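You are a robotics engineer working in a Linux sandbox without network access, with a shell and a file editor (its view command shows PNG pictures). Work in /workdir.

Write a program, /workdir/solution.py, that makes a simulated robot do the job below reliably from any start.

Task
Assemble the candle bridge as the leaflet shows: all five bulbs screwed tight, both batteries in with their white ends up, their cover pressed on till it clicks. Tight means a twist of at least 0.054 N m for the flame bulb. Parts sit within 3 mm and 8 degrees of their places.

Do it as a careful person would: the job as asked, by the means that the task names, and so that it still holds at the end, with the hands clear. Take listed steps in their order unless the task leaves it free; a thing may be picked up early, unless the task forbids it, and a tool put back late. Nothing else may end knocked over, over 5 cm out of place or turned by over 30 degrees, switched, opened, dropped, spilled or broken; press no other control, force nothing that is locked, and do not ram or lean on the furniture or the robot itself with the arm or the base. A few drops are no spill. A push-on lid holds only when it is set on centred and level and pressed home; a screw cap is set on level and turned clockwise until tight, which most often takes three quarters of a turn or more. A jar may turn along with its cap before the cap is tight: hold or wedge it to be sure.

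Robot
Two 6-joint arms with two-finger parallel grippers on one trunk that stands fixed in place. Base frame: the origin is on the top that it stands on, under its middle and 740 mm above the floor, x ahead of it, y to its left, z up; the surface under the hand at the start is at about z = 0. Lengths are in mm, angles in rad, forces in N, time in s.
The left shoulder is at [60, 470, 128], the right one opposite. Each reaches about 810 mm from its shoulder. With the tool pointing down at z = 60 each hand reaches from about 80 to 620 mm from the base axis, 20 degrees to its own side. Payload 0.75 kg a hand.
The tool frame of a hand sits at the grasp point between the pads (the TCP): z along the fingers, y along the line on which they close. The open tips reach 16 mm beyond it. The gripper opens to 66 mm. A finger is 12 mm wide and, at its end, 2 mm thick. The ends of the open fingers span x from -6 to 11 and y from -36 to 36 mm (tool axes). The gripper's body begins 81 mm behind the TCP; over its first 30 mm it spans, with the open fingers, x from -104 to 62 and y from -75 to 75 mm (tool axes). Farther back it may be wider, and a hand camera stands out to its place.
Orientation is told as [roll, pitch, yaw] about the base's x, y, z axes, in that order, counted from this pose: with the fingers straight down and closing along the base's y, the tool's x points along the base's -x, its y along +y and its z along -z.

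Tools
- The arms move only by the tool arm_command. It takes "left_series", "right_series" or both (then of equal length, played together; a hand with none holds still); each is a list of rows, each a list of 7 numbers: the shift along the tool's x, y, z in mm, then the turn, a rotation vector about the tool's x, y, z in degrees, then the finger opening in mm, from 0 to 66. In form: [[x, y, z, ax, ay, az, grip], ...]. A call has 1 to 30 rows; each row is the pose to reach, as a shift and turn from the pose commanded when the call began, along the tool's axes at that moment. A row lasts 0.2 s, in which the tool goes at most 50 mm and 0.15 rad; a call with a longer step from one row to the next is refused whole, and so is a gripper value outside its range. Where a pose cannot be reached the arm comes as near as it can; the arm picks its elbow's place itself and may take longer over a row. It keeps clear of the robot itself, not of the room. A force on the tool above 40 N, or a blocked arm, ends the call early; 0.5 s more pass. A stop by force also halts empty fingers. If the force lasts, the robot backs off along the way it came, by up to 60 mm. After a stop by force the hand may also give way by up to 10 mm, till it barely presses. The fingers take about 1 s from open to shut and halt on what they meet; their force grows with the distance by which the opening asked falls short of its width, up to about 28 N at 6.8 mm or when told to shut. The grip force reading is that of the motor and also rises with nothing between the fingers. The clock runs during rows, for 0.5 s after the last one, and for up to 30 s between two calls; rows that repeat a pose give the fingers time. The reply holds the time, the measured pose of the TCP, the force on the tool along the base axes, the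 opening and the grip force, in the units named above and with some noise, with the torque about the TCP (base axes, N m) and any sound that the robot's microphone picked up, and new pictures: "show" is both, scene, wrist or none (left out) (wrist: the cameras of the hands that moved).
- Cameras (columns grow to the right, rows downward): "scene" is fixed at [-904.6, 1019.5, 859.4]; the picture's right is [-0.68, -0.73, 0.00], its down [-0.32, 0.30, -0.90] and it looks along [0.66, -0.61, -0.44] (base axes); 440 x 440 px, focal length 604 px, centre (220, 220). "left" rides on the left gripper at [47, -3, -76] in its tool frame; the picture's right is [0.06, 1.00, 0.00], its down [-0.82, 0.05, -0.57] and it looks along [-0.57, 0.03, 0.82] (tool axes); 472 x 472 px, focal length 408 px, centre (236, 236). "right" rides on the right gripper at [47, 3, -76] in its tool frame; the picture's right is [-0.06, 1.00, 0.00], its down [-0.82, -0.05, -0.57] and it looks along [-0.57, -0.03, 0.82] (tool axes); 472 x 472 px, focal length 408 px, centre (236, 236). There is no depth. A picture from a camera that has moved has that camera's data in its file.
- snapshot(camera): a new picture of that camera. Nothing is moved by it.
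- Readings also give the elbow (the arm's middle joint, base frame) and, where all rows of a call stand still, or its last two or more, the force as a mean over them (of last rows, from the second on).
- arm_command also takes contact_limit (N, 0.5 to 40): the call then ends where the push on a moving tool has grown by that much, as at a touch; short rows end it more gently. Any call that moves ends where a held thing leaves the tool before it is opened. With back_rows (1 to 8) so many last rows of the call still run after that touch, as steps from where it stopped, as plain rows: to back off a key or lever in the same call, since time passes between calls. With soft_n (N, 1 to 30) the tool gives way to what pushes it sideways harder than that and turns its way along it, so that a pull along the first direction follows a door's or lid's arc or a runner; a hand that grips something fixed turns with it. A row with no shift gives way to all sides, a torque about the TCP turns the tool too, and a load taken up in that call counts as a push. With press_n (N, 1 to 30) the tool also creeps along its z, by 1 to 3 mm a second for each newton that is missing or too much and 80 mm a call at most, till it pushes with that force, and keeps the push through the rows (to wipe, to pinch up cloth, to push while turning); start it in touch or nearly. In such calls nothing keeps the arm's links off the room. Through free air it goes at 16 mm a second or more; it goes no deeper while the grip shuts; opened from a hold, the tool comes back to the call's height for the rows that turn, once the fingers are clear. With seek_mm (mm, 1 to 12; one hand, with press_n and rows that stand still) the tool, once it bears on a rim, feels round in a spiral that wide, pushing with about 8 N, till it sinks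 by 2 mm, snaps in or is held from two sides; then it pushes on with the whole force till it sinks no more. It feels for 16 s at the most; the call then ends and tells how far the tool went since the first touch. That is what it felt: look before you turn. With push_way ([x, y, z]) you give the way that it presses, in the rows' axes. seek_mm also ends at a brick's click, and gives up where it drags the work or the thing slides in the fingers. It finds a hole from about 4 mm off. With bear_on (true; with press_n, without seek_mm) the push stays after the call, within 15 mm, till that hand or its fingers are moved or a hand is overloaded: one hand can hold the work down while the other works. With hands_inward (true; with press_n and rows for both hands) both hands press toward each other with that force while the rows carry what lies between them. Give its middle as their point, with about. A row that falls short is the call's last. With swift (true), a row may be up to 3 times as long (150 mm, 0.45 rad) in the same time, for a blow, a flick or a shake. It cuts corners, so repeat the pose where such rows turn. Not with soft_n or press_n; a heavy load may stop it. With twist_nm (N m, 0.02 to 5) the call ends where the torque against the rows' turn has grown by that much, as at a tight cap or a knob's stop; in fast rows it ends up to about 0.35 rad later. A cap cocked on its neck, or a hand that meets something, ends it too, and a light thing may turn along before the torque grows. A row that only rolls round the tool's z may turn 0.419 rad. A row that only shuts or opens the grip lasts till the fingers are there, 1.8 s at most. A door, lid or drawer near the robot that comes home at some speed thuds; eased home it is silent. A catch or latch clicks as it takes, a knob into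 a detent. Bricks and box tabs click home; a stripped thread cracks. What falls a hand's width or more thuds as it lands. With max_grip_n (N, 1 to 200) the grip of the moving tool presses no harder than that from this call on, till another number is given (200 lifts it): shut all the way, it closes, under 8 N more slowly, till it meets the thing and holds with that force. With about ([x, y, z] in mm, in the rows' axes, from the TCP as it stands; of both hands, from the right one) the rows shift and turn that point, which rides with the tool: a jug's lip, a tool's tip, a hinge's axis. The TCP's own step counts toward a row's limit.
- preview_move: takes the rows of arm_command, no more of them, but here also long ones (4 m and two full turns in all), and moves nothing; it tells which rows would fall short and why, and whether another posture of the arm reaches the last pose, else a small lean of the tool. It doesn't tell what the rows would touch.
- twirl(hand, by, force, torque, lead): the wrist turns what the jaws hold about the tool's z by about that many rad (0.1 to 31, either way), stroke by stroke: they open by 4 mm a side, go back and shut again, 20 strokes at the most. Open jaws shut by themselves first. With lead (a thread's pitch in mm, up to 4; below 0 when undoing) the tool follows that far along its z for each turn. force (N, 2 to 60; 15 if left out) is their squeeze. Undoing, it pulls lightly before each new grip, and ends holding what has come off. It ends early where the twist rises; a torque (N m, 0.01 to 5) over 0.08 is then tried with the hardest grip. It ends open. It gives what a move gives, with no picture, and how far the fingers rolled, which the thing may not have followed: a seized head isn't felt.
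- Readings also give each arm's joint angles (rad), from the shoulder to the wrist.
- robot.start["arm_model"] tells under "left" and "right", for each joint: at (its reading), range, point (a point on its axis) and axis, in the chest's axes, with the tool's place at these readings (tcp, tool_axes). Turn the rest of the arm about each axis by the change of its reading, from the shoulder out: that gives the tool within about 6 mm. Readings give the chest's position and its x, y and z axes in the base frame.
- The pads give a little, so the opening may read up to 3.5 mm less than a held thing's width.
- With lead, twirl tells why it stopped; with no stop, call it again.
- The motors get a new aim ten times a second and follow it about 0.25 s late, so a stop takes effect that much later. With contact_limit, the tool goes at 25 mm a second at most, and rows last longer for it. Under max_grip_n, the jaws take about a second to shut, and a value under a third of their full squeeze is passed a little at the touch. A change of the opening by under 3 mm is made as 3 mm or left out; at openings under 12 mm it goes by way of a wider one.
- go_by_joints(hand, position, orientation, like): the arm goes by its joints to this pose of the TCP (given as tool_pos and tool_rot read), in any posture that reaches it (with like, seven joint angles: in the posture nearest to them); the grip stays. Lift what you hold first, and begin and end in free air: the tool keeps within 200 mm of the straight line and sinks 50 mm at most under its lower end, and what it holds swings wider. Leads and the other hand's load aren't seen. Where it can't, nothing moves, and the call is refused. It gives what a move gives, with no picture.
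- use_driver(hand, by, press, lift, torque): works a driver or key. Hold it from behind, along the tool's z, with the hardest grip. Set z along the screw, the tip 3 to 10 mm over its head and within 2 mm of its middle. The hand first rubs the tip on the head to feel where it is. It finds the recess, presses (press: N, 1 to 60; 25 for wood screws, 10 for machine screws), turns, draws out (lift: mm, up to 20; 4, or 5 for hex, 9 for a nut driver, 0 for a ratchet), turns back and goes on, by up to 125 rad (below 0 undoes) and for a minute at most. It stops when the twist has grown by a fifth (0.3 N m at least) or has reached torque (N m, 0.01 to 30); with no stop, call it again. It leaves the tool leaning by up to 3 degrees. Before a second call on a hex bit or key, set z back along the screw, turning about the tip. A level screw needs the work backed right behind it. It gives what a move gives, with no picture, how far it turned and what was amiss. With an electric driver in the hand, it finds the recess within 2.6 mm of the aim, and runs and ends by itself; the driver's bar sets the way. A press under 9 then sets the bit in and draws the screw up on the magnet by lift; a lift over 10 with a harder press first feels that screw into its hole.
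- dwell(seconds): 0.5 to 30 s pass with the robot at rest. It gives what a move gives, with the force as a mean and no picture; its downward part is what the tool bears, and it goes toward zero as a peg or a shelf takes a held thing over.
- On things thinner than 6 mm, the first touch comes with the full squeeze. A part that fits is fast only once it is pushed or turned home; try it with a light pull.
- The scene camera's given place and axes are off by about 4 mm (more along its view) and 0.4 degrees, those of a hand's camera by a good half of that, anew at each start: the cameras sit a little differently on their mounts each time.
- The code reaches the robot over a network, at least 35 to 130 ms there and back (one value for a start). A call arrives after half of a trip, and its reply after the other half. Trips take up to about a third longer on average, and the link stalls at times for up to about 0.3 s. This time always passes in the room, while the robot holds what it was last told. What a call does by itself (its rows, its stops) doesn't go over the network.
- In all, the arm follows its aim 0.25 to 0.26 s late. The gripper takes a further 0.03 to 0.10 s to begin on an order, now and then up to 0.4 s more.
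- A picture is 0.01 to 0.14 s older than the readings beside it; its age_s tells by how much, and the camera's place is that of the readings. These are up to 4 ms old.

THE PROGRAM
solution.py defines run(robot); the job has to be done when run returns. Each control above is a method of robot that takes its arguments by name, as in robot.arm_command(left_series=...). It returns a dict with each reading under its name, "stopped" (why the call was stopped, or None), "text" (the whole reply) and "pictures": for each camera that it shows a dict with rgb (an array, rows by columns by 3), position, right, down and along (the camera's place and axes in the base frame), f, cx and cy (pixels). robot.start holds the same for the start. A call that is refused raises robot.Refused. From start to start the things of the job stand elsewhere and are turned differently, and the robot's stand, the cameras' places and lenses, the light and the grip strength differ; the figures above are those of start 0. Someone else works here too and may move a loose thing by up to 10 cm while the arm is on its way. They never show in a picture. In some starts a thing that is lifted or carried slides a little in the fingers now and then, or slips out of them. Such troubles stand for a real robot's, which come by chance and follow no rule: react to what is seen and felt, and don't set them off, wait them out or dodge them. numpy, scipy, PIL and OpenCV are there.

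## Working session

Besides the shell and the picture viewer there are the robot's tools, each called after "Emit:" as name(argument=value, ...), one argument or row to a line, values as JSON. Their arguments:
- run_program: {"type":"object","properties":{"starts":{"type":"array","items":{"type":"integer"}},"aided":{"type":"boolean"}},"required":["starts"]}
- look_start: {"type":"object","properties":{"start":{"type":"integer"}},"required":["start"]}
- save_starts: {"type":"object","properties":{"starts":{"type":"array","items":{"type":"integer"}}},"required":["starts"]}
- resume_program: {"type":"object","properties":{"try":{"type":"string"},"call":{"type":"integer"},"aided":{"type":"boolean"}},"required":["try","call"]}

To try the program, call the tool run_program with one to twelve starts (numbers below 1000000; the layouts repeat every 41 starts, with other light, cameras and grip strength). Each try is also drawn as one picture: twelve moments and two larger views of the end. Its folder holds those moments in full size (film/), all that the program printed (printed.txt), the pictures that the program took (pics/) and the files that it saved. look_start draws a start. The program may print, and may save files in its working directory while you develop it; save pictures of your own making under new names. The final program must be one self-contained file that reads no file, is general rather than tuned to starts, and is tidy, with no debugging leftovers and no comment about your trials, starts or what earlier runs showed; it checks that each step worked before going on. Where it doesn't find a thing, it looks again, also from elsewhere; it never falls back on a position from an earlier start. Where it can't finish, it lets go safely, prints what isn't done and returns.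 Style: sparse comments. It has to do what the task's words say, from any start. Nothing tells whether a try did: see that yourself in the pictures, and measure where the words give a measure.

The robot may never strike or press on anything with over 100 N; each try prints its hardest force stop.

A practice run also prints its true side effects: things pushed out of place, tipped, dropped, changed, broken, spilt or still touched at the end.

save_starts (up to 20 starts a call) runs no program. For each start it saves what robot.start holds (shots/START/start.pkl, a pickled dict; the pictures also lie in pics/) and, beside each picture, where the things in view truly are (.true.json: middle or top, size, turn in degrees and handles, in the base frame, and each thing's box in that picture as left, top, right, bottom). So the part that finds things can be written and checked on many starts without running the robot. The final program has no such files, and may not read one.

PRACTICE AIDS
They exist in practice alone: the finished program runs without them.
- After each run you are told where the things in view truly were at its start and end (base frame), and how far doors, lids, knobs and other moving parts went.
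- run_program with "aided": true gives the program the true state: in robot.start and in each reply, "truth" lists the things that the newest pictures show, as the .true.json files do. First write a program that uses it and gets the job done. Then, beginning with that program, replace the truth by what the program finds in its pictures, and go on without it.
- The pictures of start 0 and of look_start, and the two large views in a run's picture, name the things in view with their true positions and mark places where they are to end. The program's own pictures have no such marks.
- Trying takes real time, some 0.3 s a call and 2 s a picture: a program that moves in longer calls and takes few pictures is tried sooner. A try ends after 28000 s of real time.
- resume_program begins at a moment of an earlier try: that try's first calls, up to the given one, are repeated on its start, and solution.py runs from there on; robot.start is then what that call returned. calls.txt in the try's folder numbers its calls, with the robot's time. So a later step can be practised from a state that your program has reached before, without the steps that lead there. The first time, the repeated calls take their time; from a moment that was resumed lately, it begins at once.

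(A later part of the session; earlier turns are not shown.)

```bash
cd /workdir && cat src/h_build.py src/rec.py src/x_all.py build.sh
```

```text
# ----------------------------------------------------------------- the job

class Builder(Handler):
    """Works through the leaflet and copes with what goes wrong."""

    def survey(self):
        pictures = self.calibrate()
        for arm in self.arms[::-1]:
            pictures += self.sweep(arm)
        self.find_furniture(pictures)
        discover(self.world, pictures)
        for thing in self.world.things:
            log('thing', thing.part.name, thing.at, 'up %.2f' % thing.pose[2, 2], thing.score)

    def nearest_arm(self, place):
        return self.arms[int(place[1] < 0)]

    def scan(self, place, distance=310, yaw=0., tilt=.3):
        with contextlib.suppress(Trouble):
            picture = self.look(self.nearest_arm(place), (place[0], place[1], 10), distance, yaw, tilt, margin=30)
            self.check(picture)
            self.recent = self.recent[-3:] + [picture]

    def follow_leads(self):
        """Look round the places where parts went missing."""
        world = self.world
        while world.leads:
            part, place = world.leads.pop()
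            log('lead', part.name, place)
            self.recent = []
            for yaw, distance in ((0, 310), (1.2, 340), (-1.2, 340), (.4, 420)):
                if world.missing(part):
                    self.scan(place, distance, yaw)
        self.recent = []

    def search(self, part):
        """Look over the whole table till one more part of this kind is known."""
        missing, yaw = self.world.missing(part), (.7, -.7, 0, 1.4, -1.4)[self.searches % 5]
        self.searches += 1
        log('search', part.name, yaw)
        sides = (1, -1) if part in (COLLAR, SLEEVE) else (-1, 1)
        for side, (x, y) in itertools.product(sides, SWEEP + ((40, 260), (110, 40), (280, 30), (430, 40), (600, 300))):
            if self.world.missing(part) >= missing:
                self.scan((x, side * y), 310, yaw * side, .2)
        self.recent = []

    def find_bridge(self):
        world = self.world
        for yaw, arm in itertools.product((0, 1, -1), self.arms[::-1]):
            picture = self.look(arm, apply(world.bridge, (0, 0, 50)), 360, yaw, .15, margin=40)
            seen = self.sight_bridge(picture)
            if seen is not None:
                T = picture.camera @ seen
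                world.bridge, world.bridge_lost = pose(T[:3, 3] * [1, 1, 0], rz(heading(T[:, 0]))), False
                log('bridge found', T[:3, 3], heading(T[:, 0]) / DEG)
                return
        raise Trouble('the bridge was not found')

    def withdraw(self, arm):
        """Take the hand up into free air; what it still holds is put down in a free place."""
        world = self.world
        if arm.held is not None and abs(arm.width + 1.2 - arm.grasp.width) > 5:
            world.leads.append((arm.held.part, arm.tool[:3, 3]))
            arm.held = None
        if arm.held is None and arm.opening < arm.width:
            arm.relax()
            arm.grip(min(arm.width + 10, 66))
        for rise in (90, 60, 40, 20):
            if arm.tool[2, 3] < 200 and arm.line(arm.tool, raised(arm.tool, rise)):
                arm.move(raised(arm.tool, rise), 8)
                break
        if arm.held is not None:
            for sites in resting_sites(world, arm.held, arm):
                site = min(sites, key=lambda s: s.best(arm.grasp)[0])
                if site.best(arm.grasp)[0] < np.inf:
                    return self.lay_down(site)
            raise Trouble('there is no place to put the part down')

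    def tidy_up(self):
        """Bring the hands and the knowledge of the table back in order."""
        for arm in self.arms:
            self.withdraw(arm)
        if self.world.bridge_lost:
            self.find_bridge()
        self.follow_leads()

    def choose(self, slot):
        """A plan that fills the slot, or else one that prepares for it."""
        world = self.world
        targets = [Site(world, arm, world.bridge @ slot.pose, None, slot.entry + 10) for arm in self.arms]
        things, best = [thing for thing in world.things if thing.part is slot.part], None
        for thing in things:
            best = plan_transfer(thing, sources(world, thing, self.arms, thing.pose), targets, best.cost if best else np.inf) or best
        if best:
            return best, True
        for thing in things:
            plan = plan_staging(world, thing, self.arms, targets)
            if plan:
                return plan, False
        if not things or world.missing(slot.part):
            self.search(slot.part)
        else:
            world.lose(things[0])
        raise Trouble('no %s can be taken' % slot.part.name)

    def fit(self, slot):
        """Take one step toward filling the slot; tells whether it is done."""
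        world, part, arm = self.world, slot.part, self.arms[1]
        if slot not in world.seated:
            plan, direct = self.choose(slot)
            arm = plan.target.arm
            self.pick(plan)
            if not direct:
                self.lay_down(plan.target)
                return False
            T = self.insert(arm, slot)
            if part is COVER:
                self.press(arm, T)
            elif part is not BULB:
                self.lower(arm, slot, T)
            world.seated[slot] = raised(slot.pose, (THREAD - .5) * (part is BULB))
            self.release(arm, 35 * (part is not BULB or arm.grasp.lean != 0))
        if part is BULB:
            arm = self.screw(arm, slot)
        self.inspect(arm, slot)
        return True

    def persist(self, step, tries):
        """Repeat a step till it tells that it is done, putting things in order after each mishap."""
        for _ in range(tries):
            try:
                if self.trouble:
                    self.tidy_up()
                self.trouble = None
                if step() is not False:
                    return
            except Trouble as trouble:
                log('TROUBLE', trouble, _tb.extract_tb(trouble.__traceback__)[-1].name)
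                self.trouble = trouble
        raise self.trouble or Trouble('no headway')

    def assemble(self):
        world = self.world
        if world.bridge is None:  #DEV
            self.persist(self.survey, 2)  #DEDENT
        self.done = list(world.seated)  #DEV
        for slot in SLOTS:
            if slot in self.done: continue  #DEV
            checkpoint(self, self.robot)
            log('SLOT', SLOTS.index(slot), slot.part.name)
            if awkwardness(world.bridge) > 4.5 and self.hauls < 6 and not any(other.part is BULB for other in world.seated):
                with contextlib.suppress(Trouble):
                    self.persist(self.haul, 3)
            self.persist(lambda: self.fit(slot), 14)
            self.done.append(slot)

    def finish(self):
        """Let go of everything and take the hands clear."""
        for step in (self.withdraw, self.park):
            for arm in self.arms:
                with contextlib.suppress(Trouble):
                    step(arm)


def run(robot):
    builder = Builder(robot)
    if STATE: restore(builder, robot)  #DEV
    try:
        builder.assemble()
    except Trouble as trouble:
        print('Stopped: %s.' % trouble)
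    finally:
        builder.finish()
        left = collections.Counter(slot.part.name for slot in SLOTS if slot not in builder.done)
        print('Not fitted: %s.' % ', '.join('%s (%d)' % item for item in left.items()) if left else 'The candle bridge is assembled.')


import pickle as _pickle, time as _time, traceback as _tb
class Recorder:
    def __init__(s, robot):
        s._r = robot; s.start = robot.start; s.Refused = robot.Refused; s.log = [('start', {}, robot.start)]; s.states = {}; s.first = 0
    def __getattr__(s, name):
        def call(**kw):
            try: o = getattr(s._r, name)(**kw)
            except s.Refused as e:
                s.log.append((name, kw, str(e))); raise
            s.log.append((name, kw, o)); return o
        return call
    def save(s):
        _pickle.dump(s.log, open('log.pkl', 'wb')); _pickle.dump(s.states, open('states.pkl', 'wb'))
np.set_printoptions(precision=2, suppress=True, linewidth=170)
def log(*a):
    with open('dbg.txt', 'a') as f:
        print(*[round(float(x), 2) if isinstance(x, (float, np.floating)) else x for x in a], file=f)
def session(robot, fn):
    robot = Recorder(robot); t = _time.time()
    try: fn(robot)
    except Exception: log(_tb.format_exc()); print(_tb.format_exc().splitlines()[-1])
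    finally: robot.save(); log('real', _time.time() - t, 'cpu', _time.process_time())
def checkpoint(s, robot):
    w = s.world; n = len(robot.log) - 1 + robot.first
    st = dict(arms=[(a.errors, a.command, a.opening, a.held and PARTS.index(a.held.part), a.hold) for a in s.arms], bridge=w.bridge, boards=w.boards, leaflet=w.leaflet,
              things=[(PARTS.index(t.part), t.pose) for t in w.things], seated={SLOTS.index(k): T for k, T in w.seated.items()}, call=n)
    robot.states[n] = st; log('CHECKPOINT', n)
def restore(s, robot):
    import base64
    st = _pickle.loads(base64.b64decode(STATE)); w = s.world; robot.first = st['call']
    for a, (e, c, o, held, hold) in zip(s.arms, st['arms']):
        a.tune(e); a.calibrated = True; a.ways = np.ones(6); a.command, a.opening, a.hold = c, o, hold
        a.held = None if held is None else Thing(PARTS[held], pose())
    w.bridge = st['bridge']; w.furnish(st['boards'], st['leaflet'])
    w.things = [Thing(PARTS[k], T) for k, T in st['things']]; w.seated = {SLOTS[k]: T for k, T in st['seated'].items()}
_peeks = []
def peek(cond, name, p, solids, hidden=None):
    if not cond or len(_peeks) > 60: return
    im = p.rgb[:, :, ::-1].astype(np.uint8).copy()
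    X, u, n, own, other = p.contour(solids, p.hidden if hidden is None else hidden, 3)
    if len(u):
        sh, cl = p.edges(u, n, own, other, 2.5)
        for a, e, c in zip(u, sh, cl): cv2.circle(im, tuple(np.int32(a * 16)), 10, (0, 255, 0) if abs(e) < .8 and c > .15 else (255, 0, 255), -1, 16, 4)
    _peeks.append(name); f = 'peek_%02d_%s.png' % (len(_peeks), name); cv2.imwrite(f, im); log('      peek', f)
_run = run
def run(robot): session(robot, _run)
#!/bin/bash
# usage: build.sh tail.py [run call]
cd /workdir; cat src/[a-h]_*.py > core.py; cat core.py src/rec.py src/$1 > solution.py
if [ -n "$2" ]; then python3 -c "
import pickle,base64
print('STATE =',base64.b64encode(pickle.dumps(pickle.load(open('runs/$2/states.pkl','rb'))[$3])))" >> solution.py; else echo "STATE = None" >> solution.py; fi
python3 -m py_compile solution.py
```

```bash
cd /workdir && cat src/a_base.py src/b_shapes.py
```

```text
"""Assemble the candle bridge: batteries, cover, collars, sleeves, bulbs.

Lengths are in mm and angles in rad. A pose is a 4x4 matrix.
"""
import collections
import contextlib
import functools
import itertools

import cv2
import numpy as np
from scipy.optimize import least_squares, lsq_linear
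from scipy.spatial import ConvexHull, cKDTree
from scipy.spatial.transform import Rotation

PI = np.pi
DEG = PI / 180
UP = np.array([0., 0., 1.])
EX = np.array([1., 0., 0.])


class Trouble(Exception):
    """A step did not go as planned."""


# ---------------------------------------------------------------- geometry

def rot(v):
    return cv2.Rodrigues(np.asarray(v, float))[0]


def rotvec(R):
    return Rotation.from_matrix(R).as_rotvec()


def rz(a):
    c, s = np.cos(a), np.sin(a)
    return np.array([[c, -s, 0], [s, c, 0], [0, 0, 1]])


def ry(a):
    c, s = np.cos(a), np.sin(a)
    return np.array([[c, 0, s], [0, 1, 0], [-s, 0, c]])


def pose(p=(0, 0, 0), R=None):
    T = np.eye(4)
    T[:3, 3] = p
    if R is not None:
        T[:3, :3] = R
    return T


def inv(T):
    return pose(-T[:3, :3].T @ T[:3, 3], T[:3, :3].T)


def apply(T, P):
    return np.asarray(P, float) @ T[:3, :3].T + T[:3, 3]


def shifted(T, d):
    return pose(T[:3, 3] + d, T[:3, :3])


def raised(T, dz):
    return shifted(T, dz * UP)


def norm(v):
    return np.sqrt(np.einsum('...i,...i', v, v))


def unit(v):
    return np.asarray(v) / max(norm(v), 1e-9)


def wrap(a):
    return (a + PI) % (2 * PI) - PI


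def heading(v):
    return np.arctan2(v[1], v[0])


def angle(a, b):
    return np.arccos(np.clip(np.dot(a, b), -1, 1))


def swing(a, b):
    """The smallest rotation that takes direction a to b."""
    axis = np.cross(a, b)
    return rot((unit(axis) if norm(axis) > 1e-6 else EX) * angle(a, b))


def hand_turn(yaw, tilt=0., roll=0.):
    """Fingers down, the camera facing along yaw; a tilt above 0 makes it look more downward."""
    return rz(yaw) @ ry(tilt) @ rot(roll * EX) @ np.diag([-1., 1, -1])


# -------------------------------------------------------------- kinematics

UPPER, FORE, HAND = np.array([59.55, 300.]), 300., 199.75
LIMITS = np.array([[-3.0, 3.0], [-1.2, 1.15], [.42, 2.75], [-2.0, 2.0], [.22, 2.15], [-2.98, 2.98]])


class Chain:
    """Nominal kinematics of one arm."""

    def __init__(self, side):
        self.sign = -1. if side == 'left' else 1.
        self.shoulder = np.array([60., -470 * self.sign, 128.])

    def forward(self, q):
        s = self.sign
        waist = rz(s * q[0])
        fore = waist @ ry(q[1] + q[2])
        R = fore @ rz(s * q[3]) @ ry(q[4]) @ rz(s * q[5])
        elbow = self.shoulder + waist @ ry(q[1]) @ [UPPER[0], 0, UPPER[1]]
        return pose(elbow + FORE * fore[:, 2] + HAND * R[:, 2], R)

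    def inverse(self, T, near=None):
        """Joint angles with the elbow up, or None where the pose is out of reach."""
        s = self.sign
        w = T[:3, 3] - HAND * T[:3, 2] - self.shoulder
        d, upper = norm(w), norm(UPPER)
        c = (d * d - upper ** 2 - FORE ** 2) / (2 * upper * FORE)
        if abs(c) > 1:
            return None
        bend, lean = np.arccos(c), np.arctan2(*UPPER)
        q2 = np.arctan2(norm(w[:2]), w[2]) - np.arctan2(FORE * np.sin(bend), upper + FORE * c) - lean
        W = (rz(heading(w)) @ ry(q2 + bend + lean)).T @ T[:3, :3]
        q = np.array([s * heading(w), q2, bend + lean, s * np.arctan2(W[1, 2], W[0, 2]),
                      np.arccos(np.clip(W[2, 2], -1, 1)), s * np.arctan2(W[2, 1], -W[2, 0])])
        if near is not None:
            q[5] = near[5] + wrap(q[5] - near[5])
        return q

    def jacobian(self, q):
        T = self.forward(q)
        return np.array([difference(self.forward(q + d), T) for d in np.eye(6) * 1e-4]).T * 1e4


def difference(A, B):
    """Shift and rotation vector from pose B to pose A."""
    return np.r_[A[:3, 3] - B[:3, 3], rotvec(A[:3, :3] @ B[:3, :3].T)]


STIFFNESS = np.array([70., 440., 380., 130., 60., 17.]) * 1000


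def lead(q, way):
    """How far the command must be ahead of the joints to move them this way against sag and friction."""
    load = (UPPER @ [np.cos(q[1]), np.sin(q[1])] + FORE * np.sin(q[1] + q[2])) / 400
    sag = np.array([0, .15 - 1.25 * load, -.4, 0, 0, 0])
    friction = np.array([.14, .35 + .63 * load, .42, .13, .15, .14])
    return (sag + way * friction) * DEG


# ------------------------------------------------------------------ shapes
# A body is a list of convex solids (points, colour), in the order in which they are painted.

def ring(r, z, x=0., y=0., n=32):
    a = np.arange(n) * 2 * PI / n
    return np.c_[x + r * np.cos(a), y + r * np.sin(a), np.full(n, z)]


def lathe(profile, x=0., y=0.):
    return np.vstack([ring(r, z, x, y) for r, z in profile])


def box(xs, ys, zs):
    return np.array(list(itertools.product(xs, ys, zs)), float)


def block(xs, ys, zs, r=2.5):
    """A box with rounded edges."""
    corners = box(xs, ys, zs)
    out = np.sign(corners - corners.mean(0))
    ways = [unit(w) for w in itertools.product((0, 1), repeat=3) if any(w)]
    return np.vstack([corners + out * r * (w - 1) for w in ways])


def stadium(half, r, zs, y=0.):
    return np.vstack([ring(r, z, s * (half - r), y) for z in zs for s in (-1, 1)])


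def moved(T, body):
    return [(apply(T, P), colour) for P, colour in body]


class Part:
    """A kind of loose part. Its frame is at its middle, with z up along its axis as it is fitted."""

    def __init__(self, name, mark, solids, mouths=(), faces=()):
        self.name, self.mark, self.solids, self.mouths, self.faces = name, mark, solids, mouths, faces
        self.points = np.vstack([P for P, _ in solids])
        self.reach, self.radius = self.points.max(0)[:2]
        self.half = -self.points[:, 2].min()
        self.round = self.reach < self.radius + 1
        self.reversible = len(mouths) == 2

    def body(self, eye):
        body = sorted(self.solids, key=lambda s: -max(s[0][:, 2].min() - eye[2], eye[2] - s[0][:, 2].max()))
        ends = [(P, 'face') for P in self.faces if norm(eye) < 125] + [(P, 'hole') for P in self.mouths]
        return body + [(P, colour) for P, colour in ends if eye[2] / P[0, 2] > 1]


BATTERY = Part('battery', 'blue', [(lathe([(6.95, -25), (6.95, 10.7)]), 'blue'), (lathe([(7, 10.7), (7, 23.7)]), 'white')])
COVER = Part('cover', 'dark', [(stadium(27.7, 15.05, (-14.2, 14.2)), 'dark')], [stadium(24.9, 12.2, [-14.2])])
COLLAR = Part('collar', 'green', [(lathe([(17.95, -6.5), (19.5, -4.2), (19.5, -1.6)]), 'green'),
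                                  (lathe([(19.5, -1.6), (19.5, 1.6)]), 'orange'),
                                  (lathe([(19.5, 1.6), (19.5, 4.2), (17.95, 6.5)]), 'green')],
              [ring(8.35, z) for z in (-6.5, 6.5)], [ring(17.95, z) for z in (-6.5, 6.5)])
SLEEVE = Part('sleeve', 'white', [(lathe([(11.05, -24), (11.05, 24)]), 'white')], [ring(8.27, z) for z in (-24, 24)])
BULB = Part('bulb', 'yellow', [(lathe([(3.5, -25.3), (4.5, -23.8), (4.5, -16.5)]), 'metal'),
                               (lathe([(6.8, -16.5), (9.15, -10.2), (9.4, 2.5), (1, 25.4)]), 'yellow')])
PARTS = BATTERY, COVER, COLLAR, SLEEVE, BULB

POST_X, POST_Y, HOLDER_Y, WELL_X = 56. * np.arange(-2, 3), 30., -36., 13.5
STEP_TOP = 66. - 18 * abs(np.arange(-2, 3))
POST_TOP = STEP_TOP + 62
PLATE = [(block((-140, 140), (-60, 60), (2, 16)), 'red'), (box((40, 110), (-46, -26), [16.1]), 'white')]
HOLDER = [(stadium(27, 14.5, (16, 42), HOLDER_Y), 'dark'), (stadium(24.35, 11.65, (42, 50), HOLDER_Y), 'dark')]
WELLS = [(ring(7.5, 50, s * WELL_X, HOLDER_Y), 'hole') for s in (-1, 1)]
STEPS = [(block((x - 27.8, x + 27.8), (4, 56), (16, z)), 'red') for x, z in zip(POST_X, STEP_TOP)]


def post(k, low):
    x, top = POST_X[k], POST_TOP[k]
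    stem = [(lathe([(7.7, low), (7.7, top - 11)], x, POST_Y), 'post')] * int(low < top - 11)
    return stem + [(lathe([(7.8, max(low, top - 11)), (7.8, max(low, top - 2.2)), (6.5, top)], x, POST_Y), 'brass'),
                   (ring(4.8, top, x, POST_Y), 'hole')]


class Slot:
    """A part's place on the bridge: its pose there, and how far above that it first meets the bridge."""

    def __init__(self, part, at, entry, column=None):
        self.part, self.pose, self.entry, self.column = part, pose(at), entry, column


OUTSIDE_IN = 0, 4, 1, 3, 2
SLOTS = ([Slot(BATTERY, (s * WELL_X, HOLDER_Y, 43), 32) for s in (-1, 1)] + [Slot(COVER, (0, HOLDER_Y, 56.2), 27)]
         + [Slot(COLLAR, (POST_X[k], POST_Y, STEP_TOP[k] + 6.5), 62, k) for k in OUTSIDE_IN]
         + [Slot(SLEEVE, (POST_X[k], POST_Y, STEP_TOP[k] + 37), 49, k) for k in OUTSIDE_IN]
         + [Slot(BULB, (POST_X[k], POST_Y, POST_TOP[k] + 16.5), 8.8, k) for k in OUTSIDE_IN])


def bridge_body(eye, seated=()):
    """The bridge with the parts that sit on it, given as {slot: pose}."""
    def solids(slot, above):
        body = moved(seated[slot], slot.part.solids)
        return [(np.maximum(P, [-999, -999, above]), colour) for P, colour in body if P[:, 2].max() > above]

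    columns = []
    for k in np.argsort(-abs(POST_X - eye[0])):
        low, here = STEP_TOP[k], [slot for slot in SLOTS if slot.column == k and slot in seated]
        columns.append(STEPS[k])
        for slot in here:
            if slot.part is not BULB:
                columns += solids(slot, 0)
                low = min(seated[slot][2, 3] + slot.part.half, POST_TOP[k] - .5)
        columns += post(k, low) + [s for slot in here if slot.part is BULB for s in solids(slot, POST_TOP[k])]
    holder = HOLDER + WELLS
    for slot in sorted((slot for slot in seated if slot.column is None), key=lambda s: (s.part is COVER, -abs(s.pose[0, 3] - eye[0]))):
        holder = holder + solids(slot, 50 * (slot.part is BATTERY))
    return PLATE + (columns + holder if eye[1] < 0 else holder + columns)


BOARD_X, BOARD_Y, BOARD_TOP = 149.5, 129.7, 8.
SLAB = (box((-BOARD_X, BOARD_X), (-BOARD_Y, BOARD_Y), (0, BOARD_TOP)), 'wood')
PEGS = [(lathe([(6.6, 8), (6.6, 22)], x, y), 'rack') for x, y in ((70, 75), (70, 20), (70, -35), (70, -90), (-10, 65))]
RACKS = [(box(*sides), 'rack') for sides in (((51, 79), (26, 104), (8, 24)), ((-23, 3), (17, 103), (8, 20)),
                                             ((-93, -67), (-43, 103), (8, 20)))]
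LEAFLET = [(np.vstack([box((0, 193), (-210.5, 210.5), [0]), box((168, 193), (-210.5, 210.5), [265])]), 'white')]
TRUNK = [(lathe([(52, 0), (52, 60), (40, 330)]), 'dark')] + [
    (lathe([(r, 0), (r, z)], 60, y), 'dark') for y in (-470, 470) for r, z in ((102, 14), (68, 190))] + [
    (box((-135, 0), (y - 62, y + 62), (0, 62)), 'dark') for y in (-470, 470)]

TIP, PAD_X = 15.4, 3.
FINGER = np.vstack([box((-1.3, 8.7), (0, 1.65), [TIP]), box((-23.3, 20.7), (6.05, 29.5), [-46])])
KNUCKLE = box((-25, 24), (6.05, 42), (-46, -81))
PALM = [box((-104, 62), (-75, 75), (-81, -235)), box((30, 68), (-24, 24), (-64, -81))]


def pair(points, width):
    return [(points + [0, width / 2, 0]) * [1, s, 1] for s in (-1, 1)]


def fingers_body(width):
    return [(P, 'finger') for P in pair(FINGER, width)]


def surface(body, spacing):
    """Points spread over the outside of a body."""
    points = []
    for P, _ in body:
        for corners in P[ConvexHull(P, qhull_options='QJ').simplices]:
            n = int(norm(corners - np.roll(corners, 1, 0)).max() / spacing) + 1
            a, b = np.nonzero(np.tri(n + 1))
            points.append(np.c_[n - a, a - b, b] @ corners / n)
    points = np.vstack(points)
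    return points[np.unique(np.round(points / spacing), axis=0, return_index=True)[1]]
```

```bash
cd /workdir && cat src/c_vision.py src/d_arm.py
```

```text
# ------------------------------------------------------------------ vision

#PALETTE
PALETTE = [
    ('table', 1.50, (-.14, .14, 5.02), (.035, .029, .333), (-.010, -.012, .032)),
    ('wood', .32, (.21, -.32, 4.65), (.037, .042, .270), (-.026, .021, -.011)),
    ('wood', 1.18, (.19, -.29, 5.27), (.034, .037, .205), (-.013, -.034, .027)),
    ('rack', .47, (.33, -.38, 4.46), (.056, .057, .330), (-.066, -.077, .055)),
    ('rack', .53, (.27, -.30, 5.08), (.046, .055, .225), (-.039, -.084, .005)),
    ('red', .29, (.90, .12, 4.52), (.149, .071, .231), (.006, .041, -.061)),
    ('red', .39, (1.15, .07, 5.22), (.129, .035, .213), (.010, .017, .032)),
    ('red', .33, (.91, .08, 5.09), (.403, .038, .253), (.024, -.237, .038)),
    ('white', .46, (.01, -.00, 5.44), (.027, .027, .207), (-.006, -.016, -.004)),
    ('white', .42, (.08, -.10, 5.04), (.046, .044, .238), (-.046, -.047, .041)),
    ('white', .13, (.02, -.02, 4.97), (.040, .038, .260), (-.025, .049, .003)),
    ('green', .39, (-.39, -.27, 4.24), (.117, .081, .245), (.003, .015, -.004)),
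    ('green', .61, (-.49, -.27, 4.76), (.144, .040, .225), (.073, .103, .058)),
    ('orange', .50, (.21, -.75, 4.82), (.177, .077, .304), (-.222, .307, .023)),
    ('blue', .45, (-.20, .40, 4.51), (.130, .055, .318), (-.083, -.090, .039)),
    ('blue', .34, (-.56, .58, 4.85), (.149, .035, .347), (-.040, -.106, -.110)),
    ('blue', .21, (.09, .10, 4.46), (.073, .078, .351), (-.115, .046, -.040)),
    ('yellow', .88, (.20, -.52, 5.21), (.051, .044, .234), (-.033, -.101, .009)),
    ('yellow', .12, (.15, -.39, 4.98), (.063, .072, .305), (-.059, -.122, .014)),
    ('brass', 1.00, (.34, -.81, 4.83), (.134, .129, .234), (-.022, -.020, .022)),
    ('dark', .54, (.00, .06, 4.36), (.043, .037, .327), (-.033, -.140, .090)),
    ('dark', .46, (.26, .09, 3.87), (.270, .039, .274), (-.007, -.062, .017)),
    ('post', 1.00, (.12, -.09, 3.94), (.157, .042, .238), (.001, .022, .037)),
    ('metal', .50, (.07, -.08, 4.72), (.086, .050, .348), (-.104, -.097, -.003)),
    ('finger', 1.00, (.04, .02, 3.63), (.062, .050, .304), (-.033, .033, .008)),
]
#END
COLOURS = sorted({row[0] for row in PALETTE})


class Picture:
    """A picture from a hand's camera, with the likelihood of each colour at each pixel."""

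    def __init__(self, arm, data):
        self.arm, self.q, self.width = arm, arm.q.copy(), arm.width
        self.rgb = np.asarray(data['rgb'], np.float32)
        self.size, self.f = len(self.rgb), float(data['f'])
        self.centre = np.array([data['cx'], data['cy']], float) - .5
        logs = np.log(cv2.GaussianBlur(self.rgb, (0, 0), .9) + 6)
        self.tone = np.dstack([logs[..., 0] - logs[..., 1], logs[..., 2] - logs[..., 1], logs.max(2)])
        tone = self.tone.reshape(-1, 3)
        odds = {name: 0 for name in COLOURS}
        for name, weight, mean, spread, skew in PALETTE:
            L = np.diag(spread) + np.array([[0, 0, 0], [skew[0], 0, 0], [skew[1], skew[2], 0]])
            d = (tone - np.float32(mean)) @ np.linalg.inv(L).T.astype(np.float32)
            odds[name] += (1 + np.einsum('ij,ij->i', d, d) / 8) ** -5.5 * np.float32(weight / np.prod(spread))
        best = np.max(list(odds.values()), axis=0)
        self.odds = {name: np.uint8(255 * v / best + .5).reshape(self.size, -1) for name, v in odds.items()}
        self.odds['face'] = self.odds['green']
        hand = fingers_body(self.width) + [(P, 'finger') for P in pair(KNUCKLE, self.width)]
        self.hidden = self.mask(moved(inv(arm.mount), hand), 4 if arm.calibrated else 12)

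    @property
    def camera(self):
        return self.arm.tool_at(self.q) @ self.arm.mount

    def like(self, name):
        return self.odds[name] / np.float32(255)

    def project(self, X):
        return X[..., :2] / X[..., 2:] * self.f + self.centre

    def sees(self, P):
        """The pixels of these points, and which of them are in view."""
        X = apply(inv(self.camera), P)
        uv = self.project(np.concatenate([X[..., :2], np.maximum(X[..., 2:], 1)], -1))
        return uv, ((uv > 0) & (uv < self.size - 1)).all(-1) & ~pick(self.hidden, uv)

    def ground(self, uv, z):
        """Where the rays through these pixels meet the level z."""
        camera = self.camera
        uv = (np.asarray(uv, float) - self.centre) / self.f
        rays = np.concatenate([uv, np.ones_like(uv[..., :1])], -1) @ camera[:3, :3].T
        return camera[:3, 3] + rays * (z - camera[2, 3]) / np.minimum(rays[..., 2:], -.05)

    def paint(self, solids):
        """Label map and outlines of solids that are given in the camera's frame."""
        labels = np.zeros((self.size, self.size), np.uint8)
        outlines = []
        for k, (X, _) in enumerate(solids, 1):
            front = X[:, 2] > 12
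            if not front.all():
                A, B = X[front][:, None], X[~front][None]
                X = np.vstack([X[front], (A + (B - A) * (A[..., 2:] - 12) / (A - B)[..., 2:]).reshape(-1, 3)])
            uv = self.project(X)
            if len(uv) < 3 or (uv.max(0) < 0).any() or (uv.min(0) > self.size).any():
                continue
            hull = cv2.convexHull(uv.astype(np.float32), returnPoints=False).ravel()
            cv2.fillConvexPoly(labels, np.int32(np.round(uv[hull] * 16)), k, 8, 4)
            outlines.append((k, uv[hull], X[hull]))
        return labels, outlines

    def mask(self, solids, margin=0):
        area = np.uint8(self.paint(solids)[0] > 0)
        return cv2.dilate(area, np.ones((2 * margin + 1,) * 2, np.uint8)) > 0

    def contour(self, solids, hidden, step):
        """Visible points of the solids' outlines: place in space, pixel, normal, own and neighbouring label."""
        labels, outlines = self.paint(solids)
        labels[hidden] = 255
        rows = [np.zeros((0, 9))]
        for k, uv, X in outlines:
            d, Y = np.roll(uv, -1, 0) - uv, np.roll(X, -1, 0)
            length = norm(d) + 1e-9
            ends = np.r_[0, np.cumsum(length)]
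            at = np.arange(step / 2, ends[-1], step)
            e = np.searchsorted(ends, at) - 1
            s = (at - ends[e]) / length[e]
            u = uv[e] + d[e] * s[:, None]
            seen = ((u > 5) & (u < self.size - 6)).all(1)
            e, s, u = e[seen], s[seen], u[seen]
            n = np.c_[d[e, 1], -d[e, 0]] / length[e, None]
            s = s / Y[e, 2] / (s / Y[e, 2] + (1 - s) / X[e, 2])
            inner, outer, beyond = (pick(labels, u + w * n) for w in (-1.5, 2, 4))
            seen = (inner == k) & (outer < k) & (beyond != 255)
            rows.append(np.c_[X[e] + (Y[e] - X[e]) * s[:, None], u, n, inner, outer][seen])
        rows = np.vstack(rows)
        names = np.array(['any'] + [colour for _, colour in solids])
        own, other = names[rows[:, 7].astype(int)], names[rows[:, 8].astype(int)]
        keep = own != other
        return rows[keep, :3], rows[keep, 3:5], rows[keep, 5:7], own[keep], other[keep]

    def edges(self, u, n, own, other, reach):
        """How far along each normal the fitting edge lies, and how clear it is."""
        ts = np.arange(-reach - 3, reach + 3.1, .5)
        grid = np.float32(u[:, None] + n[:, None] * ts[:, None])
        side = np.float32(n[:, None, ::-1] * [1.2, -1.2])
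        line = sum(sample(self.rgb, grid + w * side) for w in (-1, 0, 1)) / 3
        slope = norm(line[:, 2:] - line[:, :-2])
        shading, slope = np.minimum(slope[:, :-10], slope[:, 10:]), slope[:, 5:-5]
        contrast = norm(line[:, 9:-3] - line[:, 3:-9]) / (norm(line[:, 6:-6]) + 60)
        inside, outside = np.full((2,) + slope.shape, .7, np.float32)
        for name in set(own) & set(self.odds):
            like = sample(self.odds[name], grid[own == name]) / 255
            inside[own == name], outside[own == name] = like[:, 2:-10], 1 - .8 * like[:, 10:-2]
        for name in set(other) & set(self.odds):
            outside[other == name] = sample(self.odds[name], grid[other == name])[:, 10:-2] / 255
        ts = ts[6:-6]
        sharp = np.clip(1.5 - 2 * shading / (slope + 1e-3), 0, 1)
        clear = np.minimum(contrast / .15, 1) * sharp * (.25 + .75 * inside) * (.25 + .75 * outside)
        peak = np.zeros(slope.shape, bool)
        peak[:, 1:-1] = (slope[:, 1:-1] >= slope[:, 2:]) & (slope[:, 1:-1] > slope[:, :-2])
        k = np.clip((peak * clear * np.sqrt(slope) * np.exp(-.5 * (ts / reach) ** 2)).argmax(1), 1, len(ts) - 2)
        i = np.arange(len(k))
        before, top, after = slope[i, k - 1], slope[i, k], slope[i, k + 1]
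        shift = ts[k] + np.clip(.25 * (before - after) / np.minimum(before - 2 * top + after, -1e-3), -.5, .5)
        return shift, clear[i, k] * peak[i, k]


def pick(image, uv):
    ij = np.clip(np.round(uv).astype(int), 0, len(image) - 1)
    return image[ij[..., 1], ij[..., 0]]


def sample(image, grid):
    return cv2.remap(image, grid[..., 0], grid[..., 1], cv2.INTER_LINEAR, borderMode=cv2.BORDER_REPLICATE)


def seen_from(camera, body, T):
    """The solids of a body at pose T, in the camera's frame."""
    local = inv(camera) @ T
    return moved(local, body(inv(local)[:3, 3]))


class Fit:
    """The pose at which a body's outlines lie on the edges of some pictures.

    A view is (picture, camera pose, hidden pixels). Spread says how far the pose may be from the prior.
    """

    def __init__(self, body, T, views, spread, reaches=(12, 9, 6, 4, 2.5, 2.5), prior=None, step=3.):
        prior = T if prior is None else prior
        stiffness = np.diag(1 / np.square(spread))
        for reach in reaches:
            marks = []
            for picture, camera, hidden in views:
                X, u, n, own, other = picture.contour(seen_from(camera, body, T), hidden, step)
                if len(u):
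                    shift, clear = picture.edges(u, n, own, other, reach)
                    marks.append((picture, camera, apply(inv(T) @ camera, X), u + n * shift[:, None], n, clear))
            self.pose, self.count, self.score, self.information = T, 0, 0., np.zeros((6, 6))
            if not marks:
                return
            clear = np.concatenate([mark[-1] for mark in marks])
            for _ in range(4):
                r, J = (np.concatenate(v) for v in zip(*[self.errors(T, *mark[:-1]) for mark in marks]))
                weight = clear / (1 + (r / (reach / 4)) ** 2) / max(reach / 4, 1) ** 2
                information = J.T @ (J * weight[:, None])
                d = -np.linalg.solve(information + stiffness, J.T @ (weight * r) + stiffness @ difference(T, prior))
                T = pose(T[:3, 3] + d[:3], rot(d[3:]) @ T[:3, :3])
        self.pose, self.count, self.information = T, len(r), information
        self.score = np.mean(np.minimum(clear / .3, 1) * np.exp(-.5 * (r / .9) ** 2))

    @staticmethod
    def errors(T, picture, camera, P, u, n):
        arms = P @ T[:3, :3].T
        X = apply(inv(camera), arms + T[:3, 3])
        g = np.c_[n, -(n * X[:, :2]).sum(1) / X[:, 2]] * picture.f / X[:, 2:] @ camera[:3, :3].T
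        return ((picture.project(X) - u) * n).sum(1), np.c_[g, np.cross(arms, g)]


def best_fit(body, T, views, spread, starts, reaches=(9, 6, 4, 3, 3), enough=.8):
    """The best of the fits that begin at these poses; of equally good ones, the nearest to T."""
    best, merit = None, -np.inf
    for start in starts:
        fit = Fit(body, start, views, spread, reaches, T)
        value = fit.score - min(.06 * norm(difference(fit.pose, T) / spread), .15)
        if value > merit:
            best, merit = fit, value
        if merit > enough:
            break
    return best


def view_of(picture):
    return picture, picture.camera, picture.hidden


def match_bridge(picture, body, T, turns):
    """Coarse poses of the bridge, best first: for each turn its red outline is slid onto the red pixels."""
    camera, free = picture.camera, ~picture.hidden
    red = (picture.like('red') > .5) & free
    count, blobs, stats, _ = cv2.connectedComponentsWithStats(cv2.morphologyEx(np.uint8(red), cv2.MORPH_CLOSE, np.ones((5, 5))))
    if count < 2 or stats[1:, 4].max() < 4000:
        return []
    red &= np.isin(blobs, 1 + np.flatnonzero(stats[1:, 4] > stats[1:, 4].max() / 4))
    middle = lambda area: picture.ground(np.argwhere(area[::3, ::3])[:, ::-1] * 3, 25).mean(0)
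    goal, found = middle(red), []
    for turn in turns:
        guess = pose(goal * [1, 1, 0], rz(turn)) if T is None else pose(T[:3, 3], rz(turn) @ T[:3, :3])
        for _ in range(4):
            solids = seen_from(camera, body, guess)
            labels = picture.paint(solids)[0]
            names = np.array(['any'] + [colour for _, colour in solids])
            area = (names == 'red')[labels] & free
            if area.sum() < 500:
                break
            guess = shifted(guess, 1.2 * (goal - middle(area)))
        else:
            marks = sum(picture.like(name)[(names == name)[labels] & free].sum() for name in ('white', 'dark', 'brass'))
            found.append((((area & red).sum() + marks) / (area | red).sum(), guess))
    return [guess for _, guess in sorted(found, key=lambda item: -item[0])]


def find_on_ground(pictures, colours, xs, ys, centres):
    """The pose of the rectangle xs by ys that best covers these colours on the table, among the allowed centres."""
    cell = 5.
    grid = np.dstack(np.meshgrid(np.arange(-100, 850, cell), np.arange(-700, 700, cell), [4.], indexing='ij'))
    total, count = np.zeros((2,) + grid.shape[:2], np.float32)
    for picture in pictures:
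        uv, seen = picture.sees(grid)
        total += seen * (pick(np.max([picture.like(name) for name in colours], 0), uv) - .5)
        count += seen
    votes = total / (count + .3)
    x, y = np.meshgrid(*[np.arange(-260, 261, cell)] * 2, indexing='ij')
    best = (-np.inf, None)
    for yaw in np.arange(-30, 31, 1.5) * DEG:
        u, v = x * np.cos(yaw) + y * np.sin(yaw), y * np.cos(yaw) - x * np.sin(yaw)
        out = np.maximum(np.maximum(xs[0] - u, u - xs[1]), np.maximum(ys[0] - v, v - ys[1]))
        kernel = np.float32(out < 0) - np.float32((out >= 0) & (out < 25) & (u < xs[1]))
        score = np.where(centres(grid), cv2.filter2D(votes, -1, kernel, borderType=cv2.BORDER_CONSTANT), -np.inf)
        if score.max() > best[0]:
            best = (score.max(), pose(grid.reshape(-1, 3)[score.argmax()] * [1, 1, 0], rz(yaw)))
    return best[1]




# ------------------------------------------------------------------ motion

class Arm:
    """One arm, moved in true coordinates through its calibration."""

    def __init__(self, robot, side):
        self.robot, self.side = robot, side
        self.chain = Chain(side)
        self.calibrated = False
        self.tune(np.zeros(15))
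        self.opening, self.heard = 66., ''
        self.held = self.hold = self.grasp = None
        self.read(robot.start)
        self.command, self.ways = self.q + lead(self.q, 0), np.zeros(6)

    def tune(self, errors):
        """Set the joints' offsets, the camera's misfit on its mount and the shoulder's shift."""
        s = self.chain.sign
        self.errors, self.offsets, self.base = errors, errors[:6], errors[12:]
        self.mount = pose((47.1, 2.8 * s, -75.9), rz(.0599 * s) @ ry(-.6129) @ rz(PI / 2)) @ pose(errors[6:9], rot(errors[9:12]))

    def read(self, reply):
        self.reply = reply
        q = np.delete(np.array(reply[self.side + '_joint angles'], float), 2)
        T = pose(reply[self.side + '_tool_pos'],
                 Rotation.from_euler('xyz', reply[self.side + '_tool_rot']).as_matrix() @ hand_turn(0))
        weight = np.repeat([.006, 1.], 3)
        A = np.vstack([self.chain.jacobian(q) * weight[:, None], np.eye(6)])
        b = np.r_[difference(T, self.chain.forward(q)) * weight, np.zeros(6)]
        self.q = q + np.linalg.lstsq(A, b, rcond=None)[0]
        self.width = reply[self.side + '_grip_width']
        self.force = np.array(reply[self.side + '_force'], float)
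        self.twist = reply[self.side + '_ft_torque'][2]
        if reply.get('heard'):
            log('HEARD', reply['heard'])
            self.heard += reply['heard']

    def tool_at(self, q):
        return shifted(self.chain.forward(q + self.offsets), self.base)

    @property
    def tool(self):
        return self.tool_at(self.q)

    def joints_for(self, T, near=None):
        q = self.chain.inverse(shifted(T, -self.base), near)
        if q is None:
            return None
        q = q - self.offsets
        return q if ((q >= LIMITS[:, 0]) & (q <= LIMITS[:, 1])).all() else None

    def send(self, commands, **options):
        """Play joint commands as rows; tells whether they all ran."""
        show = options.pop('show', 'none')
        todo = list(commands)
        while todo:
            start = self.chain.forward(self.command)
            rows, last, q = [], start, self.command
            while todo and len(rows) < 30:
                for share in (1, .5, .25, .1, .03):
                    aim = q + (todo[0] - q) * share
                    T = self.chain.forward(aim)
                    step = inv(last) @ T
                    turn = rotvec(step[:3, :3])
                    rolls = norm(turn[:2]) < 1e-6 and norm(step[:3, 3]) < 1e-6
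                    if norm(step[:3, 3]) < 47 and norm(turn) < (.41 if rolls else .147):
                        break
                row = inv(start) @ T
                turn = rotvec(row[:3, :3])
                if norm(turn) > 2.6:
                    break
                rows.append([float(v) for v in np.r_[row[:3, 3], turn / DEG, self.opening].round(4)])
                last, q = T, aim
                if share == 1:
                    todo.pop(0)
            try:
                reply = self.robot.arm_command(**{self.side + '_series': rows}, show='none' if todo else show, **options)
            except self.robot.Refused as refusal:
                raise Trouble(str(refusal)) from refusal
            self.read(reply)
            self.command = q
            if reply['stopped']:
                log('STOP', self.side, reply['stopped'], self.force)
                self.command = self.q + lead(self.q, 0)
                return False
        return True

    def follow(self, path, learn=1., rest=0, **options):
        """Take the joints along a path, one point a row. A share of the error that is left corrects later moves."""
        path = np.array(path)
        padded = np.vstack([self.q, self.q, path, path[-1]])
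        ways = np.clip((padded[3:] - padded[:-3]) / (np.array([.03, .15, .12, .05, .05, .05]) * DEG), -1, 1)
        commands = [q + lead(q, way) for q, way in zip(path, ways)]
        preload = self.q + lead(self.q, ways[0])
        if abs(preload - self.command).max() > .3 * DEG:
            commands.insert(0, preload)
        for way in ways:
            self.ways = np.where(abs(way) == 1, way, self.ways)
        done = self.send(commands + commands[-1:] * rest, **options)
        if done:
            self.command = self.command - learn * np.clip(path[-1] - self.q, -.04, .04) * abs(ways[-1])
        return done

    def relax(self, **options):
        """Stop pushing and stay where the hand is."""
        self.send([self.q + lead(self.q, 0)], **options)

    def pushing(self, q, force):
        """The command with which the hand, blocked at q, pushes straight down with this force."""
        torques = self.chain.jacobian(q)[2] * -force
        return q + lead(q, np.clip(torques / 500, -1, 1)) + torques / STIFFNESS

    def line(self, A, B, step=6., near=None):
        """Joint path along a straight line, or None if a part of it is out of reach."""
        d = difference(B, A)
        n = int(max(norm(d[:3]) / step, norm(d[3:]) / min(.12, step / 100))) + 1
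        path = [self.q if near is None else near]
        for s in np.arange(1, n + 1) / n:
            path.append(self.joints_for(pose(A[:3, 3] + s * d[:3], rot(s * d[3:]) @ A[:3, :3]), path[-1]))
            if path[-1] is None:
                return None
        return path[1:]

    def move(self, T, step=6., learn=.5, rest=1, **options):
        path = self.line(self.tool, T, step)
        if path is None:
            raise Trouble('out of reach')
        if not self.follow(path, learn, rest, **options):
            raise Trouble(self.reply['stopped'])

    def nudge(self, T, tip, step=2., learn=.7, **options):
        """A short move that is exact at this point of the tool: where the wrist can make up for them, the heavy joints do not turn back."""
        J = self.chain.jacobian(self.q + self.offsets)
        J[:3] += np.cross(J[3:].T, self.tool[:3, :3] @ tip).T
        error = difference(T @ pose(tip), self.tool @ pose(tip))
        weight, heavy = np.array([10, 10, 2, 60, 60, 60]), self.ways * [1, 1, 1, 0, 0, 0]
        A, b = np.vstack([J * weight[:, None], np.diag([60, 60, 10, 1, 1, 1])]), np.r_[error * weight, np.zeros(6)]
        change = lsq_linear(A, b, (np.where(heavy > 0, 0, -np.inf), np.where(heavy < 0, 0, np.inf)), 'bvls').x
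        left = J @ change - error
        if left[2] > 1.2 or left[2] < -4 or norm(left[3:]) > 1.2 * DEG:
            change = np.linalg.lstsq(A, b, rcond=None)[0]
        moving = abs(change) > .02 * DEG
        self.ways = np.where(moving, np.sign(change), self.ways)
        n, goal = int(norm(error[:3]) / step) + 1, self.q + change
        commands = [q + lead(q, self.ways * moving) for q in self.q + np.r_[1:n + 1, n][:, None] / n * change]
        if not self.send(commands, **options):
            raise Trouble(self.reply['stopped'])
        self.command = self.command - learn * np.clip(goal - self.q, -.04, .04) * moving
        return difference(self.tool @ pose(tip), T @ pose(tip))

    def roll(self, turn, **options):
        """Turn the last joint alone; above 0 is clockwise, seen from behind the hand."""
        n = int(abs(turn) / .35) + 1
        if not self.send([self.command + np.eye(6)[5] * self.chain.sign * turn * k / n for k in range(1, n + 1)], **options):
            raise Trouble(self.reply['stopped'])

    def paced(self, points, step=38.):
        """Rows along a chain of joint points, easing in and out."""
        points = np.array([self.q] + list(points))
        poses = [self.chain.forward(q) for q in points]
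        gaps = np.array([difference(b, a) for a, b in zip(poses, poses[1:])])
        cost = np.r_[0, np.cumsum(np.maximum(norm(gaps[:, :3]) / step, norm(gaps[:, 3:]) / .138) + 1e-6)]
        n = int(np.ceil(cost[-1] + 1.2))
        pace = np.ones(n)
        pace[0], pace[-1] = .5, .3
        at = np.cumsum(pace) / pace.sum() * cost[-1]
        return np.array([np.interp(at, cost, column) for column in points.T]).T

    def grip(self, opening, force=None, **options):
        self.opening = float(opening)
        if force:
            options['max_grip_n'] = force
        self.send([self.command], **options)

    def picture(self):
        if self.side not in self.reply.get('pictures', {}):
            self.send([self.command], show='wrist')
        return Picture(self, self.reply['pictures'][self.side])


ERRORS = np.r_[np.array([.7, .4, .5, 2.2, 1.4, 3.]) * DEG, 1.4, 1.4, 2.4, np.full(3, .2 * DEG), 3.3, 3., 1.3]


def fit_fingers(pictures):
    """Where the tool lies in the camera's frame, from the outlines of the open fingers."""
    arm = pictures[0].arm
    views = [(picture, arm.mount, np.zeros_like(picture.hidden)) for picture in pictures]
    fit = Fit(lambda eye: fingers_body(pictures[0].width), pose(), views, [2, 2, 2, .002, .002, .002],
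              (25, 20, 16, 12, 9, 6, 4, 2.5, 2.5))
    fit.tool = inv(arm.mount) @ fit.pose
    return fit


def calibrate(sightings, fingers):
    """Tune the arms so that their sightings of the bridge agree. Gives the bridge's pose and the worst misfit."""
    arms = list(fingers)
    middle = pose((0, 0, 50))
    scale = np.array([.3, .3, .4, .0015, .0015, .0015])
    weights = {arm: np.linalg.cholesky(fit.information * (fit.score > .6) / 20 + 1e-9 * np.eye(6)).T
               for arm, fit in fingers.items()}

    def misfit(z):
        for arm, errors in zip(arms, z[3:].reshape(-1, 15)):
            arm.tune(errors * ERRORS)
        bridge = pose((z[0], z[1], 0), rz(z[2])) @ middle
        return np.concatenate([difference(picture.camera @ seen @ middle, bridge) / scale for picture, seen in sightings]
                              + [weights[arm] @ difference(arm.mount @ fingers[arm].tool, pose()) for arm in arms] + [z[3:]])

    first = sightings[0][0].camera @ sightings[0][1]
    z = np.concatenate([first[:2, 3], [heading(first[:, 0])]] + [arm.errors / ERRORS for arm in arms])
    z = least_squares(misfit, z, loss='soft_l1', f_scale=3).x
    return pose((z[0], z[1], 0), rz(z[2])), abs(misfit(z)[:6 * len(sightings)]).max()
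```

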